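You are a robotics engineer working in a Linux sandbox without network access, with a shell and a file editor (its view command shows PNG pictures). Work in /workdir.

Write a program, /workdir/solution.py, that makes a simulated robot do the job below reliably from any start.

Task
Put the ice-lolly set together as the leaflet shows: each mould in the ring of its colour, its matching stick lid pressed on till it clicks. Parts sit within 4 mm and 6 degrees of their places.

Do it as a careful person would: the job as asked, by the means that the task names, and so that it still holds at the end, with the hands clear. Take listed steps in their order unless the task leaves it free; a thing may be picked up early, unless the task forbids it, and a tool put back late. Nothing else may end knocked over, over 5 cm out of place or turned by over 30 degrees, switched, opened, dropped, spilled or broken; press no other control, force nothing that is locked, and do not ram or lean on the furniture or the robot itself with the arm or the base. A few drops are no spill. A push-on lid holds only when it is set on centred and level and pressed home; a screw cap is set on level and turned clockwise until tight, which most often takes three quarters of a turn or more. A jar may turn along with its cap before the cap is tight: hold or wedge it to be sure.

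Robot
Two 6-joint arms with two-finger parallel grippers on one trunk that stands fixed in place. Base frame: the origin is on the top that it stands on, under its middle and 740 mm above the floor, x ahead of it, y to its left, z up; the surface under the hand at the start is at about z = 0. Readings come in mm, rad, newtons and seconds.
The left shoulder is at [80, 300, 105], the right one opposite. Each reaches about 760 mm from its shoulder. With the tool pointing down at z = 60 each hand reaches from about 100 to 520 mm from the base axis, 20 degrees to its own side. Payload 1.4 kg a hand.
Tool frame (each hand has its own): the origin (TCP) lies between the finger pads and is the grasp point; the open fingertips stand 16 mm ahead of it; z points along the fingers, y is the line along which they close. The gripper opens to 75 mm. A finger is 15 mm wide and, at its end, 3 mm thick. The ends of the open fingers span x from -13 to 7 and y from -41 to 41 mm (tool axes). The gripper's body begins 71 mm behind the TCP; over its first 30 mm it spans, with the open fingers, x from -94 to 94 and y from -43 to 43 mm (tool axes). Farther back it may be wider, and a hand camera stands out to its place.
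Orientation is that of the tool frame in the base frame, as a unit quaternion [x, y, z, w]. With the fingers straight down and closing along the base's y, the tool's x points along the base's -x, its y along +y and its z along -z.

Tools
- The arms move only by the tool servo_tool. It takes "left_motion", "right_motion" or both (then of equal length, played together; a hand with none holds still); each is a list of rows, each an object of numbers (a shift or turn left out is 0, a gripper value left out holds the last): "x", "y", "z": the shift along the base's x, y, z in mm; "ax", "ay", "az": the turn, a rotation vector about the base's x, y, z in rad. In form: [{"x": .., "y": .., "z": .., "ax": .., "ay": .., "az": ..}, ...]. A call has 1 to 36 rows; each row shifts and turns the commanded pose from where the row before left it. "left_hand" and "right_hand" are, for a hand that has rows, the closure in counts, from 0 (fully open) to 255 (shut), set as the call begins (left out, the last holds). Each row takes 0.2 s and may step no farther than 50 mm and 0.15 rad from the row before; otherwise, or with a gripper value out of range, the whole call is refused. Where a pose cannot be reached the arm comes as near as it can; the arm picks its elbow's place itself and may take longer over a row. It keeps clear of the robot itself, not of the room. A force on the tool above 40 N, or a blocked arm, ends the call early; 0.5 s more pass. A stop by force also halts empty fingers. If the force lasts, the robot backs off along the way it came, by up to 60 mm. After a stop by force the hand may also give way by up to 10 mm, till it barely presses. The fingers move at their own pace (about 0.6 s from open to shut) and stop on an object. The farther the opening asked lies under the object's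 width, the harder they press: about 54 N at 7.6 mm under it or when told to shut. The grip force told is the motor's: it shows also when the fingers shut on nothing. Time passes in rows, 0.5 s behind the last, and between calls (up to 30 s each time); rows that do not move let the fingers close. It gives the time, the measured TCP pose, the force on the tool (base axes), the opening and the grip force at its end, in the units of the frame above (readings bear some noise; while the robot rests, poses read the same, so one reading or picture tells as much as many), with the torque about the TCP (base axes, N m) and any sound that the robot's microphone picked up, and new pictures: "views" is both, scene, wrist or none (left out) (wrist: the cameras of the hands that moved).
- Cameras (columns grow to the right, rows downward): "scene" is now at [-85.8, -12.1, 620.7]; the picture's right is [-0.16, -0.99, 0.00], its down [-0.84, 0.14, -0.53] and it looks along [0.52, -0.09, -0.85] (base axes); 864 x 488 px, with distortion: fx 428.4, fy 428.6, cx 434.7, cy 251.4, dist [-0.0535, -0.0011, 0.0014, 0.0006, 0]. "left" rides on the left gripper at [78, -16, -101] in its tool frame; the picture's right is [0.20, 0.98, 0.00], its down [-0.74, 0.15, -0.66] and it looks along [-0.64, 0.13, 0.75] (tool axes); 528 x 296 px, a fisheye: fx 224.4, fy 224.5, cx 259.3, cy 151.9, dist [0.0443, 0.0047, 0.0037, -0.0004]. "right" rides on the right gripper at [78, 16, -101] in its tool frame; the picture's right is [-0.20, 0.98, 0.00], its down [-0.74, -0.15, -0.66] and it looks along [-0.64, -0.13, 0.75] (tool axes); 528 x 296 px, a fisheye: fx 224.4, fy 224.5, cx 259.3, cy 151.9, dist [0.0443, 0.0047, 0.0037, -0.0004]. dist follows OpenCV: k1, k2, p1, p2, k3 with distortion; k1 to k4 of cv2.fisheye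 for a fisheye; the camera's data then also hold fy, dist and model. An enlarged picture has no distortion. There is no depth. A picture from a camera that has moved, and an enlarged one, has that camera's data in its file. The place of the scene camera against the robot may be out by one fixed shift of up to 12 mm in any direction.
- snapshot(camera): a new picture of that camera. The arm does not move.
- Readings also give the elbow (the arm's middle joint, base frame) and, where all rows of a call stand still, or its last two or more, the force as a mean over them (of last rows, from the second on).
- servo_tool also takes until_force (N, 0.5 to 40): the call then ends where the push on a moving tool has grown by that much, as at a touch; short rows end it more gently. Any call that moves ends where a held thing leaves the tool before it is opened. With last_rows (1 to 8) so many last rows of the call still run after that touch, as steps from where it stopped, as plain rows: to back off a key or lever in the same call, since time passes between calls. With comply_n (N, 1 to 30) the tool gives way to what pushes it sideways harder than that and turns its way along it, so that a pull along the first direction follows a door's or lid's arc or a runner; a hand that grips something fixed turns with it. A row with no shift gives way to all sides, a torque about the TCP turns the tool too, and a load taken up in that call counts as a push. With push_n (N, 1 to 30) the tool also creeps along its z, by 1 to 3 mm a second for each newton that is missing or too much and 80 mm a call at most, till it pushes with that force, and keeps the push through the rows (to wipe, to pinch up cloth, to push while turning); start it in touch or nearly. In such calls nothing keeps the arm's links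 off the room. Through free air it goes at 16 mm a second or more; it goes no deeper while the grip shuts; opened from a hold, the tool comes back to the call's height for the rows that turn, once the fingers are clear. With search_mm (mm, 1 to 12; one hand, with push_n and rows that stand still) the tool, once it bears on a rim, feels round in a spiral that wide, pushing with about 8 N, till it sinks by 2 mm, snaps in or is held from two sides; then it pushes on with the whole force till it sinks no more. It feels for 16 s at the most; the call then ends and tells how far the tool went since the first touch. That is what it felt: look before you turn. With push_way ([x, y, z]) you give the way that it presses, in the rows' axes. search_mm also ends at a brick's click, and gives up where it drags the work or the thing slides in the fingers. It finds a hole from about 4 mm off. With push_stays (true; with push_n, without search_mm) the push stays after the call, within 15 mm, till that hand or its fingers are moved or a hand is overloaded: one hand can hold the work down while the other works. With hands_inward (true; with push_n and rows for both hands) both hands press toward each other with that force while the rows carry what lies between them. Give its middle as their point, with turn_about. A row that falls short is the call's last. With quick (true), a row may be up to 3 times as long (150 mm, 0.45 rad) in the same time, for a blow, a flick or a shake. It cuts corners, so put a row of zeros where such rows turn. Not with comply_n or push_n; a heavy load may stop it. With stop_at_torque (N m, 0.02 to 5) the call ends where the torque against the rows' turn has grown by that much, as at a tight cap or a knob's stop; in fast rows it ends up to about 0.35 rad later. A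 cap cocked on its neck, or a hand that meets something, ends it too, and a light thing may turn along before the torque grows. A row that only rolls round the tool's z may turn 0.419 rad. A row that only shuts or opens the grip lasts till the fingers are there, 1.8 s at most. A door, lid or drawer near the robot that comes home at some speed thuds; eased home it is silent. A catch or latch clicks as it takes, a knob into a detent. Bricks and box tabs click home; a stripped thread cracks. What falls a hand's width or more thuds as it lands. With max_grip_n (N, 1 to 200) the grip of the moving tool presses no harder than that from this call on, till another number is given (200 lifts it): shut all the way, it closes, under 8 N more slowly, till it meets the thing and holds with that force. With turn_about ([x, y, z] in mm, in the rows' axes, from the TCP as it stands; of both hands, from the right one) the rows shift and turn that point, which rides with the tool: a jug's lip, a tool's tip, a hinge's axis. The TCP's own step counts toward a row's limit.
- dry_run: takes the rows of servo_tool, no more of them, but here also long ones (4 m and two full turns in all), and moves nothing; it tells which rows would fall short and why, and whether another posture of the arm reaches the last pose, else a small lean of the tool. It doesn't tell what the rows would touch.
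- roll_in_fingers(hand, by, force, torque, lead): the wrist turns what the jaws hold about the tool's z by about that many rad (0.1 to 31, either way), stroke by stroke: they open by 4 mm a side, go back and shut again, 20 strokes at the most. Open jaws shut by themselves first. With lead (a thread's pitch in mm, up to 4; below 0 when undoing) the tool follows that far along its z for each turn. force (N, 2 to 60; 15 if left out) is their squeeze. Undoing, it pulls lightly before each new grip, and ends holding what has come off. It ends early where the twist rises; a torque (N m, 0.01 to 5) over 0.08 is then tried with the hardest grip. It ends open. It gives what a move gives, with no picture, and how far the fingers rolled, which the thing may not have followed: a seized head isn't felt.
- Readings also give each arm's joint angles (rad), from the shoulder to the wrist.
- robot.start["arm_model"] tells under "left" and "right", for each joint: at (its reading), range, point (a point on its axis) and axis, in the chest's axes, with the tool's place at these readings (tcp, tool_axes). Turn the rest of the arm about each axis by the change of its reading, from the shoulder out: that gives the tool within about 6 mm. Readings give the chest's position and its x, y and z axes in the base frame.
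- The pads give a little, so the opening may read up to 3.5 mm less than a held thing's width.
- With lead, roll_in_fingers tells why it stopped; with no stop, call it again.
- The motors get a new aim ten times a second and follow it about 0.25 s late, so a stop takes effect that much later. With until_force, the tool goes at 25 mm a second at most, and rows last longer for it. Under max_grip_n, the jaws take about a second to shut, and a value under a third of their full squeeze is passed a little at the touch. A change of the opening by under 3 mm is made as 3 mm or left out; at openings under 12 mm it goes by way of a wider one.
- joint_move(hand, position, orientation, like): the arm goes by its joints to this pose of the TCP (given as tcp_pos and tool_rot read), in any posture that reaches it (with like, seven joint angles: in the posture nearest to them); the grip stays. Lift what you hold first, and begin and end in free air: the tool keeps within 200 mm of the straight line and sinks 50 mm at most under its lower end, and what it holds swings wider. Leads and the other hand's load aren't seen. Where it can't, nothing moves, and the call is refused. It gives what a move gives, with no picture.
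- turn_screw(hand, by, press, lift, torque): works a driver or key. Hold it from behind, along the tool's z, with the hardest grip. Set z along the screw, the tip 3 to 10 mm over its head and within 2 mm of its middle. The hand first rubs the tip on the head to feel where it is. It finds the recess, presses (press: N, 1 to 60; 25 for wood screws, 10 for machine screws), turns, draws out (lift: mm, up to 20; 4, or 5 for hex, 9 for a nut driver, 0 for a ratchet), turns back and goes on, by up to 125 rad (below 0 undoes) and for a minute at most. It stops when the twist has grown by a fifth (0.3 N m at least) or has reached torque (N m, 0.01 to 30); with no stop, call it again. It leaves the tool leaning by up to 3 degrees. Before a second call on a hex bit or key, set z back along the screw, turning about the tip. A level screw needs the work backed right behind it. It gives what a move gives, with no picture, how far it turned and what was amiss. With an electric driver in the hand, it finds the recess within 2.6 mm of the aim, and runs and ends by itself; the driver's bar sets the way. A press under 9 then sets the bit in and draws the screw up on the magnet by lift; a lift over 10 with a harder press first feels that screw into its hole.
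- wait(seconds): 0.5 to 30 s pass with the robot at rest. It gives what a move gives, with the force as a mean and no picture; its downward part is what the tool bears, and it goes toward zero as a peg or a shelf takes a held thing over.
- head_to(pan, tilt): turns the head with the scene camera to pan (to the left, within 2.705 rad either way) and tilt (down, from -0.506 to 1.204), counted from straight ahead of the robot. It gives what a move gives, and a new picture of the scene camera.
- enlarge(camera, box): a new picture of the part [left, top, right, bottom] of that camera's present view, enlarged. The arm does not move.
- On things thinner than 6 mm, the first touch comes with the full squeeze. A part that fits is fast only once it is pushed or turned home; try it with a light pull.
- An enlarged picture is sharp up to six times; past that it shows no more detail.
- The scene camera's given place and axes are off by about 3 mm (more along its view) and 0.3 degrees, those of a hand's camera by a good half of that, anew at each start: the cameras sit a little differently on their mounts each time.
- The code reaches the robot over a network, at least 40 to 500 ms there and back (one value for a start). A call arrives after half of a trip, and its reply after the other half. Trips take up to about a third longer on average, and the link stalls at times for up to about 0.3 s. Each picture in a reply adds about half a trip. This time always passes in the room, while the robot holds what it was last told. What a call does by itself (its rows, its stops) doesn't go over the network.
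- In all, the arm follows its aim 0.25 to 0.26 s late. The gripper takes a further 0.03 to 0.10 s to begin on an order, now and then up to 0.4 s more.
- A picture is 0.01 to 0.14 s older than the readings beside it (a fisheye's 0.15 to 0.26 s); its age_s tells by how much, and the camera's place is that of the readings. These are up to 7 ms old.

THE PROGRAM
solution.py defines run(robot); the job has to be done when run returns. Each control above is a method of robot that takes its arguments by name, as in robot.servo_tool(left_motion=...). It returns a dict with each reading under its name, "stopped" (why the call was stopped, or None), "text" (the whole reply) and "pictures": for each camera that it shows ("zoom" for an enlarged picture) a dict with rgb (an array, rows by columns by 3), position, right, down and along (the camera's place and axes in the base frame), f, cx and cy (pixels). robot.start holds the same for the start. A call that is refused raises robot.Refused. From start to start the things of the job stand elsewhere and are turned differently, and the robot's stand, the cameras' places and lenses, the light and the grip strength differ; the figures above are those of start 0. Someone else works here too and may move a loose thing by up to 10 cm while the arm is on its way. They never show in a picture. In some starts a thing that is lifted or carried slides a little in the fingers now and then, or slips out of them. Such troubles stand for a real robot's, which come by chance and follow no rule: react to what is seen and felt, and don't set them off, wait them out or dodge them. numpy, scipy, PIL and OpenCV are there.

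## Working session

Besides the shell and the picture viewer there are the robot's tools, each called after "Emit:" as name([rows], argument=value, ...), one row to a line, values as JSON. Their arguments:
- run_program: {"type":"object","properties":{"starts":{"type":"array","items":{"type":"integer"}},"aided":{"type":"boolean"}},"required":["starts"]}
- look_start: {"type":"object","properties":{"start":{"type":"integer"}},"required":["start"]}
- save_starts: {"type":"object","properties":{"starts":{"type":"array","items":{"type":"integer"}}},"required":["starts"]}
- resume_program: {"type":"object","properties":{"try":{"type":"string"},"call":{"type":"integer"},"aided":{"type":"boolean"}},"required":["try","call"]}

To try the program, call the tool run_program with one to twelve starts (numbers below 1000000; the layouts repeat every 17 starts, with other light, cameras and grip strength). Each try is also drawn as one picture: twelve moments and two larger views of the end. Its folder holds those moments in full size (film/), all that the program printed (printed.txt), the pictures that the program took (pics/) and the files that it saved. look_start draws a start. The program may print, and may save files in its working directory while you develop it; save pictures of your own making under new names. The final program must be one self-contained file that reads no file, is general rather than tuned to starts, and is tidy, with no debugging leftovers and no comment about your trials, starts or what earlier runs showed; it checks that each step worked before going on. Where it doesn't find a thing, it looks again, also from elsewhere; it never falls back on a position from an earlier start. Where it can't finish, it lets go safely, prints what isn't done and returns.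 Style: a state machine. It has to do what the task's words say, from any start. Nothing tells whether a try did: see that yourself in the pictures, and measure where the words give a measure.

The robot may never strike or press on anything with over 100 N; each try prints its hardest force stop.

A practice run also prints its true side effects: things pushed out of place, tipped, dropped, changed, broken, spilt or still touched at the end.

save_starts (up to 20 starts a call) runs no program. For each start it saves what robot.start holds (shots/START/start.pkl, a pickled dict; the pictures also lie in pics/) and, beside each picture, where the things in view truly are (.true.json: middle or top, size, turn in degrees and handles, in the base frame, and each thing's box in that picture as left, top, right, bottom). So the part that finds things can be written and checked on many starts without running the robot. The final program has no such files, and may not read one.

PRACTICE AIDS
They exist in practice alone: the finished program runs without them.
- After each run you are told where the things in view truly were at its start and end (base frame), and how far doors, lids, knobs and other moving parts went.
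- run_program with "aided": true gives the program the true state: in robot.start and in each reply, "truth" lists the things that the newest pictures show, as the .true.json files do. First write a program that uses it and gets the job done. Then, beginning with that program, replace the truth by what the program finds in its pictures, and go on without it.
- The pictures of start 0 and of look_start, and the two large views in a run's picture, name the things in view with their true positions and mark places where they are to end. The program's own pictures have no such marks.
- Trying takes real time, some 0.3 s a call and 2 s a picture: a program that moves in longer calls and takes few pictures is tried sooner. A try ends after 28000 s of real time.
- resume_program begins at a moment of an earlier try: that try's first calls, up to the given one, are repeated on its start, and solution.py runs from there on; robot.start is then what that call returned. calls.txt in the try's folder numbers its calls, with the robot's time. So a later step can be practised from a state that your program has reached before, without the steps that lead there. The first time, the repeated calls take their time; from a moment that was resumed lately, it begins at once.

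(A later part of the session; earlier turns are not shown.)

```bash
cd /workdir && ls && wc -l src/*
```

```text
__pycache__
build.sh
cal1.pkl
cal1.py
cal2.py
cal3.py
cams.pkl
core.py
dv.py
exp.py
mont.py
pics
runs
shots
solution.py
src
start0
sv.py
t_edge.py
t_furn.py
t_parts.py
v
  291 src/old_vision.txt
  166 src/p1_geometry.py
  217 src/p2_shapes.py
  260 src/p3_vision.py
  331 src/p4_finding.py
 1265 total
```

```bash
cd /workdir && cat src/p1_geometry.py src/p2_shapes.py
```

```text
from itertools import combinations, product

import cv2
import numpy as np
from scipy.optimize import least_squares
from scipy.spatial.transform import Rotation

# ---------------------------------------------------------------------------
# Rigid transforms (4 x 4 matrices, mm and rad)
# ---------------------------------------------------------------------------

EX, EY, EZ = np.eye(3)
rad = np.radians


def unit(v):
    v = np.asarray(v, float)
    return v / (np.linalg.norm(v, axis=-1, keepdims=True) + 1e-12)


def norm(v):
    return np.linalg.norm(v, axis=-1)


def wrap(angle):
    return (angle + np.pi) % (2 * np.pi) - np.pi


def angle_between(a, b):
    return float(np.arccos(np.clip(unit(a) @ unit(b), -1, 1)))


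def rotvec(matrix):
    return Rotation.from_matrix(matrix[..., :3, :3]).as_rotvec()


def pose(position=(0, 0, 0), turn=(0, 0, 0)):
    T = np.eye(4)
    T[:3, :3] = cv2.Rodrigues(np.asarray(turn, float))[0]
    T[:3, 3] = position
    return T


def spin(axis, angle):
    """Turns about one coordinate axis (0, 1 or 2), for any array of angles."""
    angle = np.asarray(angle, float)
    T = np.tile(np.eye(4), angle.shape + (1, 1))
    i, j = (axis + 1) % 3, (axis + 2) % 3
    T[..., i, i] = T[..., j, j] = np.cos(angle)
    T[..., j, i] = np.sin(angle)
    T[..., i, j] = -np.sin(angle)
    return T


def inv(T):
    out = np.array(T, float)
    out[..., :3, :3] = np.swapaxes(T[..., :3, :3], -1, -2)
    out[..., :3, 3] = -np.einsum("...ij,...j->...i", out[..., :3, :3], T[..., :3, 3])
    return out


def apply(T, points):
    return np.asarray(points, float) @ np.swapaxes(T[..., :3, :3], -1, -2) + (
        T[..., None, :3, 3] if T.ndim > 2 else T[:3, 3])


def shifted(T, shift):
    out = np.array(T, float)
    out[..., :3, 3] += shift
    return out


def turned(T, turn, about):
    """T turned by a rotation vector about a fixed point."""
    return pose(about, turn) @ pose(-np.asarray(about, float)) @ T


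def turn_from_to(a, b):
    return unit(np.cross(a, b)) * angle_between(a, b)


def flat_pose(x, y, z, yaw):
    return pose((x, y, z), (0, 0, yaw))


def yaw_of(T):
    return float(np.arctan2(T[1, 0], T[0, 0]))


def axial_pose(origin, axis):
    """Pose of a round part: z along its axis, y level."""
    tilt, yaw = np.arccos(np.clip(unit(axis)[2], -1, 1)), np.arctan2(axis[1], axis[0])
    return shifted(spin(2, yaw) @ spin(1, tilt), origin)


def blend(A, B, shares):
    """Poses on the straight way from A to B."""
    shares = np.asarray(shares, float)[:, None]
    out = np.tile(np.eye(4), (len(shares), 1, 1))
    out[:, :3, :3] = Rotation.from_rotvec(shares * rotvec(B @ inv(A))).as_matrix() @ A[:3, :3]
    out[:, :3, 3] = A[:3, 3] + shares * (B[:3, 3] - A[:3, 3])
    return out


def apart(A, B):
    """Distance and angle between two poses."""
    return float(norm(A[:3, 3] - B[:3, 3])), float(norm(rotvec(A @ inv(B))))


# ---------------------------------------------------------------------------
# Arm kinematics. Joints are counted as for the right arm: base, shoulder,
# elbow, wrist pitch, wrist yaw (0 = straight), roll.
# ---------------------------------------------------------------------------

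HANDS = ("left", "right")
ARM_BASE = {"left": np.array([60.0, 300.0, 0.0]), "right": np.array([60.0, -300.0, 0.0])}
SHOULDER = np.array([20.0, 0.0, 105.1])
UPPER_ARM = 264.0
FOREARM = np.array([-60.0, 0.0, 245.0])
WRIST = 73.6
TOOL = np.array([44.0, 0.0, 166.7])
JOINT_LOW = np.array([-2.58, -1.535, 0.035, -1.535, -1.535, -2.059])
JOINT_HIGH = np.array([2.58, 2.059, 3.054, 1.535, 1.535, 2.059])


def joints_from_reading(hand, reading):
    mirror = 1.0 if hand == "right" else -1.0
    a = np.asarray(reading, float)
    return np.array([mirror * a[0], a[1], a[3], a[4], mirror * (a[5] - np.pi / 2), mirror * a[6]])


def link_frames(hand, q):
    """Frames at the six joints and at the TCP."""
    q = np.asarray(q, float)
    frames = [shifted(spin(2, q[..., 0]), ARM_BASE[hand])]
    steps = ((SHOULDER, 1), (UPPER_ARM * EZ, 1), (FOREARM, 1), (WRIST * EZ, 0), (0 * EZ, 2))
    for k, (offset, axis) in enumerate(steps):
        frames.append(frames[-1] @ shifted(spin(axis, q[..., k + 1]), offset))
    frames.append(frames[-1] @ pose(TOOL))
    return frames


def forward(hand, q):
    return link_frames(hand, q)[-1]


def inverse(hand, T):
    """Joint angles for tool poses, and how far (rad) they stay inside their ranges."""
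    R = T[..., :3, :3]
    w = T[..., :3, 3] - R @ TOOL - ARM_BASE[hand]
    base = np.arctan2(w[..., 1], w[..., 0])
    M = spin(2, -base)[..., :3, :3] @ R
    pitch = (np.arctan2(M[..., 0, 2], M[..., 2, 2]) + 0.5) % (2 * np.pi) - 0.5
    yaw = -np.arcsin(np.clip(M[..., 1, 2], -1, 1))
    roll = np.arctan2(M[..., 1, 0], M[..., 1, 1])
    out = np.hypot(w[..., 0], w[..., 1])
    r = out - SHOULDER[0] - WRIST * np.sin(pitch)
    z = w[..., 2] - SHOULDER[2] - WRIST * np.cos(pitch)
    span, fore = np.hypot(r, z) + 1e-9, norm(FOREARM)
    bend = np.arccos(np.clip((span ** 2 - UPPER_ARM ** 2 - fore ** 2) / (2 * UPPER_ARM * fore), -1, 1))
    shoulder = np.arctan2(r, z) - np.arctan2(fore * np.sin(bend), UPPER_ARM + fore * np.cos(bend))
    elbow = bend - np.arctan2(FOREARM[0], FOREARM[2])
    q = np.stack([base, shoulder, elbow, pitch - shoulder - elbow, yaw, roll], -1)
    room = np.minimum(q - JOINT_LOW, JOINT_HIGH - q).min(-1)
    stretch = np.where(bend > 0, bend - 0.3, (UPPER_ARM + fore - span) / 200 - 0.3)
    return q, np.minimum(np.minimum(room, stretch / 2), (out - 90) / 200)


# ---------------------------------------------------------------------------
# Shapes. Each tells its distance from points, its distance from rays and the
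# corners of its convex pieces.
# ---------------------------------------------------------------------------

COARSE_TURNS = np.linspace(0, np.pi, 19)
FINE_TURNS = np.linspace(-1, 1, 11) * np.pi / 22


class Round:
    """A union of convex pieces about the z axis, each a list of circles (height, radius) from the top down."""

    def __init__(self, *pieces):
        self.pieces = [np.array(piece, float) for piece in pieces]
        self.height, self.radius = np.vstack(self.pieces).T
        sizes = [len(piece) for piece in pieces]
        self.first = np.cumsum([0] + sizes[:-1])
        self.piece_of = np.repeat(np.arange(len(sizes)), sizes)
        self.solid = min(sizes) > 1

    def corners(self, T, count=32):
        a = np.linspace(0, 2 * np.pi, count, endpoint=False)
        return [apply(T, np.stack([np.outer(p[:, 1], np.cos(a)), np.outer(p[:, 1], np.sin(a)),
                                   np.outer(p[:, 0], 1 + 0 * a)], -1).reshape(-1, 3)) for p in self.pieces]

    def lowest(self, T):
        """The lowest point of the shape at a pose."""
        down = unit(T[2, 2] * T[:3, 2] - EZ) * (abs(T[2, 2]) < 0.99999)
        points = T[:3, 3] + self.height[:, None] * T[:3, 2] + self.radius[:, None] * down
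        return points[points[:, 2].argmin()]

    def skin(self, spacing):
        """Points spread over the surface."""
        points = []
        for piece in self.pieces:
            for z in np.linspace(piece[0, 0], piece[-1, 0], 2 + int((piece[0, 0] - piece[-1, 0]) / spacing)):
                r = np.interp(-z, -piece[:, 0], piece[:, 1])
                a = np.linspace(0, 2 * np.pi, 3 + int(2 * np.pi * r / spacing), endpoint=False)
                points.append(np.c_[r * np.cos(a), r * np.sin(a), z + 0 * a])
        return np.vstack(points)

    def distance(self, points):
        r, z = np.hypot(points[..., 0], points[..., 1]), points[..., 2]
        out = []
        for piece in self.pieces:
            side = r - np.interp(-z, -piece[:, 0], piece[:, 1])
            end = np.maximum(z - piece[0, 0], piece[-1, 0] - z)
            out.append(np.hypot(np.maximum(side, 0), np.maximum(end, 0)) + np.minimum(np.maximum(side, end), 0))
        return np.min(out, 0)

    def ray_gap(self, T, outline):
        """For each ray: its signed distance from the silhouette, the normal and the nearest point."""
        o, d, axis, origin = outline.origin, outline.ray, T[:3, 2], T[:3, 3]
        rows = np.arange(len(d))
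        cosine = d @ axis
        sine = np.sqrt(np.maximum(1 - cosine ** 2, 1e-12))
        e1 = (axis - cosine[:, None] * d) / sine[:, None]
        u = np.sum((o - origin) * e1, 1)
        across = o - origin - u[:, None] * e1 - np.sum((o - origin) * d, 1)[:, None] * d
        v, e2 = norm(across), unit(across)

        def gaps(turns):
            c, s = np.cos(turns), np.sin(turns)
            reach = ((sine[:, None] * c)[..., None] * self.height
                     + np.hypot(cosine[:, None] * c, s)[..., None] * self.radius)
            return (u[:, None] * c + v[:, None] * s)[..., None] - reach

        coarse = np.minimum.reduceat(gaps(COARSE_TURNS[None]), self.first, axis=2)
        piece = coarse.max(1).argmin(1)
        turns = COARSE_TURNS[coarse[rows, :, piece].argmax(1)][:, None] + FINE_TURNS
        fine = np.where((self.piece_of == piece[:, None])[:, None], gaps(turns), np.inf)
        best = fine.min(2).argmax(1)
        circle = fine[rows, best].argmin(1)
        turn = turns[rows, best][:, None]
        normal = np.cos(turn) * e1 + np.sin(turn) * e2
        on_rim = (origin + self.height[circle, None] * axis
                  + self.radius[circle, None] * unit(normal - (normal @ axis)[:, None] * axis))
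        side = np.cross(axis, normal)
        slant = np.sum(d * side, 1)
        depth = (np.sum((origin - o) * side, 1) * slant + 0.02 * np.sum((on_rim - o) * d, 1)) / (slant ** 2 + 0.02)
        return fine[rows, best, circle], normal, o + depth[:, None] * d


class Box:
    """A box between two corners, with holes (x, y, radius) along z."""

    solid = True

    def __init__(self, low, high, holes=()):
        self.low, self.high, self.holes = np.array(low, float), np.array(high, float), holes
        self.middle, self.half = (self.low + self.high) / 2, (self.high - self.low) / 2

    def corners(self, T, count=None):
        return [apply(T, list(product(*zip(self.low, self.high))))]

    def skin(self, spacing):
        points = np.array(list(product(*(np.linspace(a, b, 2 + int((b - a) / spacing))
                                         for a, b in zip(self.low, self.high)))))
        return points[self.distance(points) < 0.1]

    def distance(self, points):
        beyond = np.abs(points - self.middle) - self.half
        out = norm(np.maximum(beyond, 0)) + np.minimum(beyond.max(-1), 0)
        for x, y, radius in self.holes:
            out = np.maximum(out, radius - np.hypot(points[..., 0] - x, points[..., 1] - y))
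        return out

    def ray_gap(self, T, outline):
        o, d = apply(inv(T), outline.origin) - self.middle, outline.ray @ T[:3, :3]
        rows = np.arange(len(d))
        normals = unit(np.cross(d[:, None], np.eye(3)))
        normals *= np.sign(np.sum(normals * o[:, None], -1, keepdims=True))
        gaps = np.sum(normals * o[:, None], -1) - np.abs(normals) @ self.half
        edge = gaps.argmax(1)
        normal, flat = normals[rows, edge], d * (1 - np.eye(3)[edge])
        depth = np.sum((np.sign(normal) * self.half - o) * flat, 1) / (np.sum(flat * flat, 1) + 1e-9)
        return gaps[rows, edge], normal @ T[:3, :3].T, outline.origin + depth[:, None] * outline.ray

    def ray_hit(self, T, origin, rays):
        """How far each ray runs until it meets the box."""
        o, d = apply(inv(T), origin), rays @ T[:3, :3] + 1e-9
        a, b = (self.low - o) / d, (self.high - o) / d
        enter, leave = np.minimum(a, b).max(-1), np.maximum(a, b).min(-1)
        return np.where((enter < leave) & (enter > 0), enter, np.inf)


# ---------------------------------------------------------------------------
# The things on the table, each a list of members (colour, shape, pose).
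# A mould's origin is the middle of its mouth and a lid's the middle of its
# disc's underside, so the two agree on a closed mould. The plate's origin is
# the middle of its upper face; its large hole and the stand's thick pin are at +x.
# ---------------------------------------------------------------------------

HERE = np.eye(4)
MOULD = Round([(0, 21), (-14, 21)], [(-14, 18), (-57, 18), (-85, 11.5)])
LID = Round([(36, 4), (34.8, 6.8), (32, 8), (4, 8)], [(4, 20.5), (3, 21.5), (0, 21.5)],
            [(0, 15.5), (-6, 15.5), (-8, 13.5)], [(-8, 4), (-49, 4), (-52, 1.5)])
SHAPES = {"mould": MOULD, "lid": LID}
RINGS = {"yellow": (64, 46), "orange": (0, 46), "red": (-64, 46),
         "purple": (64, -46), "blue": (0, -46), "green": (-64, -46)}
COLOURS = tuple(RINGS)
PIN_X, PIN_TOP, PLATE_TOP, MOULD_TOP = 104.0, 68.0, 54.0, 93.0
PIN_RADII = (4.0, 7.0)
LID_HOLES = [(x, y, 15) for x in (47, 122) for y in (-80, 0, 80)]
LID_RACK_TOP = 64.0


def board_with_rack(near, far, top, holes):
    boxes = [Box((-155, -140, 0), (155, 140, 8)), Box((near, -120, top - 6), (far, 120, top), holes),
             Box((near, -120, 8), (far, -114, top)), Box((near, 114, 8), (far, 120, top))]
    return [("teal", box, HERE) for box in boxes]


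MODELS = {
    "plate": [(None, Box((-118, -76, -6), (118, 76, 0), [xy + (19,) for xy in RINGS.values()]), HERE),
              (None, Box((-26, -4, 0), (26, 4, 28)), HERE)]
    + [(colour, Round([(0, 27)]), pose(xy + (0,))) for colour, xy in RINGS.items()],
    "stand": [("steel", Box((-120, -78, 0), (120, 78, 8)), HERE)]
    + [(None, Round([(48, 11), (8, 11)], [(PIN_TOP, r), (48, r)]), pose((x, 0, 0)))
       for x, r in zip((-PIN_X, PIN_X), PIN_RADII)],
    "mould rack": board_with_rack(-80, 75, 44, [(x, y, 19) for x in (-45, 40) for y in (-80, 0, 80)]),
    "lid rack": board_with_rack(17.5, 152, LID_RACK_TOP, LID_HOLES),
    "leaflet": [(None, Box((0, -211, 0), (6, 211, 299)), spin(1, rad(30)))],
    "basket": [(None, Box((-155, -76, 0), (155, 76, 92)), HERE), (None, Box((-140, -60, 0), (140, 76, 138)), HERE)],
    "table": [(None, Box((-850, 0, -50), (0, 1220, 0)), HERE), (None, Box((0, -50, 0), (50, 1220, 900)), HERE),
              (None, Box((-1400, -50, 0), (0, 0, 900)), HERE)],
    "mast": [(None, Round([(40, 56), (0, 56)], [(560, 34), (40, 34)]), HERE)],
}


class Thing:
    def __init__(self, kind, T, colour=None):
        self.kind, self.colour, self.T = kind, colour, T
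        self.name = f"{colour} {kind}" if colour else kind
        self.shape = SHAPES.get(kind)
        self.members = [(colour, self.shape, HERE)] if self.shape else MODELS[kind]
        self.sure = True

    def placed(self, T=None):
        T = self.T if T is None else T
        return [(colour, shape, T @ local) for colour, shape, local in self.members]

    def skin(self, spacing=9.0):
        return np.vstack([apply(local, shape.skin(spacing)) for _, shape, local in self.members if shape.solid])

    def middle(self, T=None):
        height = (self.shape.height.min() + self.shape.height.max()) / 2 if self.shape else 0.0
        return apply(self.T if T is None else T, height * EZ)


class Obstacles:
    """Solid members that spheres have to keep clear of."""

    def __init__(self, members):
        self.solids = []
        for _, shape, T in members:
            if shape.solid:
                corners = np.vstack(shape.corners(T, 12))
                self.solids.append((shape, inv(T), corners.min(0) - 1, corners.max(0) + 1))

    def clearance(self, centres, radii, enough):
        """The least gap of each set of spheres (the last but one axis), counted up to enough."""
        points = centres.reshape(-1, 3)
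        radii = np.broadcast_to(radii, centres.shape[:-1]).ravel()
        gap = np.full(len(points), float(enough))
        if len(points):
            low, high = (points.T - radii - enough).copy(), (points.T + radii + enough).copy()
            least, most = low.min(1), high.max(1)
            for shape, to_local, a, b in self.solids:
                if np.all(least < b) and np.all(most > a):
                    near = np.flatnonzero((low[2] < b[2]) & (low[1] < b[1]) & (high[1] > a[1])
                                          & (low[0] < b[0]) & (high[0] > a[0]))
                    if len(near):
                        gap[near] = np.minimum(gap[near], shape.distance(apply(to_local, points[near])) - radii[near])
        return gap.reshape(centres.shape[:-1]).min(-1)
```

```bash
cd /workdir && cat src/p3_vision.py
```

```text
# ---------------------------------------------------------------------------
# Pictures
# ---------------------------------------------------------------------------

# Lowest and highest hue and least saturation, after white balance.
HUES = {"red": (-14, 11, 0.45), "orange": (14, 34, 0.58), "yellow": (37, 64, 0.48),
        "green": (85, 142, 0.36), "blue": (207, 234, 0.42), "purple": (250, 300, 0.36),
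        "teal": (150, 206, 0.13)}

# Shading makes a coloured edge look this many pixels too far in.
EDGE_SHADE = 0.25


def white_of(rgb):
    """The colour of the table top, which is the brightest large thing in view."""
    image = cv2.blur(rgb, (5, 5)).reshape(-1, 3).astype(float)
    grey = image.mean(1)
    low, high = np.percentile(grey, [85, 98])
    return np.median(image[(grey >= low) & (grey <= high)], axis=0)


def camera_pose(picture):
    T = np.eye(4)
    u, _, vt = np.linalg.svd(np.stack([picture["right"], picture["down"], picture["along"]], 1))
    T[:3, :3], T[:3, 3] = u @ vt, picture["position"]
    return T


class View:
    """A white-balanced picture with its camera's lens and pose."""

    def __init__(self, picture, white, T):
        self.T = T
        self.image = picture["rgb"].astype(np.float32) / np.float32(white)
        self.size = np.array(self.image.shape[1::-1])
        self.focal = np.array([picture["f"], picture.get("fy", picture["f"])], float)
        self.centre = np.array([picture["cx"], picture["cy"]], float) - 0.5
        self.model = picture.get("model")
        self.dist = np.asarray(picture.get("dist", ()), float)
        self.hsv = cv2.cvtColor(cv2.GaussianBlur(self.image, (0, 0), 0.9), cv2.COLOR_RGB2HSV)
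        self.masks, self.edges = {}, {}

    def project(self, points):
        x, y, z = np.moveaxis(apply(inv(self.T), points), -1, 0)
        k = self.dist
        if self.model == "fisheye":
            r = np.hypot(x, y) + 1e-9
            t = np.minimum(np.arctan2(r, z), 1.7)
            scale = t * (1 + k[0] * t ** 2 + k[1] * t ** 4 + k[2] * t ** 6 + k[3] * t ** 8) / r
            x, y = x * scale, y * scale
        else:
            x, y = x / np.maximum(z, 1.0), y / np.maximum(z, 1.0)
            if self.model:
                r = np.minimum(x * x + y * y, 3.0)
                scale = 1 + k[0] * r + k[1] * r ** 2 + k[4] * r ** 3
                x, y = (x * scale + 2 * k[2] * x * y + k[3] * (r + 2 * x * x),
                        y * scale + k[2] * (r + 2 * y * y) + 2 * k[3] * x * y)
        return np.stack([x, y], -1) * self.focal + self.centre

    def rays(self, pixels):
        xy = (np.asarray(pixels, float).reshape(-1, 2) - self.centre) / self.focal
        k = self.dist
        if self.model == "fisheye":
            seen = t = norm(xy) + 1e-9
            for _ in range(8):
                t = seen / (1 + k[0] * t ** 2 + k[1] * t ** 4 + k[2] * t ** 6 + k[3] * t ** 8)
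            local = np.c_[xy * (np.sin(t) / seen)[:, None], np.cos(t)]
        else:
            if self.model:
                xy = cv2.undistortPoints(xy[:, None], np.eye(3), k)[:, 0]
            local = np.c_[xy, np.ones(len(xy))]
        return unit(local) @ self.T[:3, :3].T

    def on_level(self, pixels, z):
        """Where the pixels' rays meet the level plane at height z."""
        d = self.rays(pixels)
        return self.T[:3, 3] + d * ((z - self.T[2, 3]) / np.minimum(d[:, 2], -0.02))[:, None]

    def shows(self, pixels, border=3):
        inside = np.all((pixels >= border) & (pixels <= self.size - 1 - border), axis=-1)
        if self.model == "fisheye":
            inside &= norm(pixels - self.centre) < 250
        return inside

    def sample(self, image, pixels):
        pixels = np.asarray(pixels, np.float32)
        return cv2.remap(image, pixels[..., 0], pixels[..., 1], cv2.INTER_LINEAR, borderMode=cv2.BORDER_REPLICATE)

    def mask(self, colour):
        if colour not in self.masks:
            low, high, saturation = HUES[colour]
            h, s, v = np.moveaxis(self.hsv, -1, 0)
            found = ((h - low) % 360 <= high - low) & (s > saturation) & (s * v > 0.03)
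            found = cv2.medianBlur(found.astype(np.uint8), 3)
            self.masks[colour] = cv2.morphologyEx(found, cv2.MORPH_CLOSE, np.ones((3, 3), np.uint8))
        return self.masks[colour]

    def silhouette(self, members):
        """A mask of the members' silhouette, cut to its bounds, and the pixel of its first corner."""
        hulls = [np.clip(self.project(corners), -3e3, 6e3) for _, shape, T in members for corners in shape.corners(T, 24)]
        low, high = (np.clip(f(np.vstack(hulls), 0) + d, 0, self.size).astype(int) for f, d in ((np.min, -1), (np.max, 2)))
        image = np.zeros(np.maximum(high - low, 1)[::-1], np.uint8)
        for hull in hulls if np.all(high > low) else ():
            cv2.fillConvexPoly(image, cv2.convexHull(np.round((hull - low) * 8).astype(np.int32)), 1, shift=3)
        return image, low

    def covered(self, members, grow=0):
        """A mask of the whole picture that marks the members and some pixels round them."""
        image = np.zeros(self.image.shape[:2], np.uint8)
        if members:
            patch, low = self.silhouette(members)
            rows, columns = np.nonzero(patch)
            image[rows + low[1], columns + low[0]] = 1
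        return cv2.dilate(image, np.ones((2 * grow + 1,) * 2, np.uint8))

    def outline(self, colour):
        """Rays along the outer edges of a colour."""
        if colour not in self.edges:
            self.edges[colour] = self.edge(colour)
        return self.grazing(*self.edges[colour])

    def edge(self, colour):
        """Points along the outer edges of a colour, placed to a fraction of a pixel, and their normals."""
        points, normals = [np.zeros((0, 2))], [np.zeros((0, 2))]
        for contour in cv2.findContours(self.mask(colour), cv2.RETR_EXTERNAL, cv2.CHAIN_APPROX_NONE)[0]:
            if len(contour) >= 14:
                c = contour[:, 0].astype(float)
                along = sum(np.roll(c, -k, 0) - np.roll(c, k, 0) for k in (1, 2, 3, 4))
                points.append(c)
                normals.append(unit(np.c_[-along[:, 1], along[:, 0]]))
        points, normals = np.vstack(points), np.vstack(normals)
        keep = np.flatnonzero(self.shows(points))[::8 if colour == "teal" else 2]
        points, normals = points[keep], normals[keep]
        if len(keep) == 0:
            return points, normals
        steps = np.arange(-3.5, 4.01, 0.25)
        strip = self.sample(self.image, points[:, None] + steps[:, None] * normals[:, None])
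        chroma = strip - 0.7 * strip.mean(-1, keepdims=True)
        level = np.einsum("nkc,nc->nk", chroma, unit(chroma[:, 2:7].mean(1) - chroma[:, -7:-2].mean(1)))
        fall = level[:, :-4] - level[:, 4:]
        weight = np.maximum(fall - 0.5 * fall.max(1, keepdims=True), 0) + 1e-9
        return points + (weight @ steps[2:-2] / weight.sum(1) + EDGE_SHADE)[:, None] * normals, normals

    def grazing(self, points, normals):
        if len(points) == 0:
            return Outline(*np.zeros((3, 0, 3)), np.zeros(0))
        rays = self.rays(points)
        outward = self.rays(points + normals) - rays
        return Outline(np.tile(self.T[:3, 3], (len(rays), 1)), rays, unit(outward), norm(outward))


class Outline:
    """Rays that graze a thing: origin, direction, outward normal and the angle of one pixel."""

    def __init__(self, origin, ray, outward, pixel):
        self.origin, self.ray, self.outward, self.pixel = origin, ray, outward, pixel

    def __len__(self):
        return len(self.ray)

    def __getitem__(self, index):
        return Outline(self.origin[index], self.ray[index], self.outward[index], self.pixel[index])

    def __add__(self, other):
        return Outline(*(np.concatenate([a, b]) for a, b in zip(vars(self).values(), vars(other).values())))

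    def moved(self, T):
        return Outline(apply(T, self.origin), self.ray @ T[:3, :3].T, self.outward @ T[:3, :3].T, self.pixel)


# ---------------------------------------------------------------------------
# Fitting shapes to outlines
# ---------------------------------------------------------------------------

def body_gaps(body, T, outlines):
    """ray_gap for a rigid group of (colour, shape, pose) members, with each ray's noise and agreement."""
    out = []
    for colour, outline in outlines.items():
        members = [shape.ray_gap(T @ local, outline) for c, shape, local in body if c == colour and len(outline)]
        if members:
            gap, normal, point = (np.array(x) for x in zip(*members))
            pick = gap.argmin(0), np.arange(len(outline))
            gap, normal, point = gap[pick], normal[pick], point[pick]
            noise = np.hypot(0.35 * outline.pixel * norm(point - outline.origin), 0.08)
            out.append((gap, normal, point, noise, np.sum(normal * outline.outward, 1)))
    if not out:
        return np.zeros(0), np.zeros((0, 3)), np.zeros((0, 3)), np.zeros(0), np.zeros(0)
    return [np.concatenate(x) for x in zip(*out)]


class Fit:
    """A fitted pose, with the rays that agree with it and its uncertainty (shift, turn)."""

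    def __init__(self, T, gap, noise, good, information):
        self.T, self.gap, self.noise, self.good, self.information = T, gap, noise, good, information
        self.count = int(good.sum())
        self.share = self.count / max(len(good), 1)

    def doubt(self):
        return np.sqrt(np.diag(np.linalg.inv(self.information)))


def fit_body(body, T, outlines, slack, scales=(12, 8, 5, 3, 2, 1.2, 0.7, 0.4, 0.3, 0.3), prior=None):
    """Moves a body until its silhouette meets the outlines.

    slack is how far the pose may be expected to lie from the prior (the starting pose unless given):
    three shifts of the origin and three turns, along the axes of the outlines' frame.
    """
    prior = T if prior is None else prior
    stiffness = np.diag(1 / np.square(slack)) if np.ndim(slack) == 1 else slack
    for scale in scales:
        gap, normal, point, noise, agreement = body_gaps(body, T, outlines)
        width = np.maximum(scale, 2.5 * noise)
        weight = (agreement > (0.3 if scale > 4 else 0.8)) / (1 + (gap / width) ** 2) ** 2
        weight = weight / np.maximum(2.5 * noise, 0.3 * scale) ** 2
        J = np.c_[normal, np.cross(point - T[:3, 3], normal)]
        information = J.T @ (weight[:, None] * J) + stiffness
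        strayed = np.r_[T[:3, 3] - prior[:3, 3], cv2.Rodrigues(T[:3, :3] @ prior[:3, :3].T)[0][:, 0]]
        step = np.linalg.solve(information, J.T @ (weight * gap) - stiffness @ strayed)
        step *= min(1.0, 0.35 / (norm(step[3:]) + 1e-9))
        T = shifted(turned(T, step[3:], T[:3, 3]), step[:3])
    gap, _, _, noise, agreement = body_gaps(body, T, outlines)
    return Fit(T, gap, noise, (np.abs(gap) < np.maximum(3 * noise, 0.5)) & (agreement > 0.8), information)


def outlines_near(members, views, reach, count=150):
    """The outlines of each colour that pass within reach (mm) of members of that colour."""
    outlines = {}
    for colour in {colour for colour, _, _ in members if colour in HUES}:
        for view in views:
            outline = view.outline(colour)
            if len(outline):
                gap = np.min([shape.ray_gap(T, outline)[0] for c, shape, T in members if c == colour], 0)
                near = np.flatnonzero(gap < reach)
                outline = outline[near[::max(1, len(near) // count)]]
                outlines[colour] = outlines[colour] + outline if colour in outlines else outline
    return outlines


def fit_thing(thing, views, slack, reach=15.0):
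    scales = [scale for scale in (20, 12, 8, 5, 3, 2, 1.2, 0.7, 0.4, 0.3, 0.3) if scale < reach]
    return fit_body(thing.members, thing.T, outlines_near(thing.placed(), views, reach), slack, scales)


def stitch(tiles):
    """Joins enlarged pictures of one camera pose into one large pinhole picture."""
    f = float(np.median([tile["f"] for tile in tiles]))
    corners = np.array([(np.array(corner) - (t["cx"], t["cy"])) * f / t["f"]
                        for t in tiles for corner in ((0, 0), t["rgb"].shape[1::-1])])
    centre = -corners.min(0)
    size = tuple(int(n) for n in corners.max(0) + centre)
    rgb = np.zeros(size[::-1] + (3,), np.uint8)
    for tile in tiles:
        scale = f / tile["f"]
        offset = centre - 0.5 - scale * (np.array([tile["cx"], tile["cy"]]) - 0.5)
        M = np.array([[scale, 0, offset[0]], [0, scale, offset[1]]])
        cv2.warpAffine(tile["rgb"], M, size, rgb, cv2.INTER_LINEAR, cv2.BORDER_TRANSPARENT)
    return dict(tiles[0], rgb=rgb, f=f, cx=centre[0], cy=centre[1])
```

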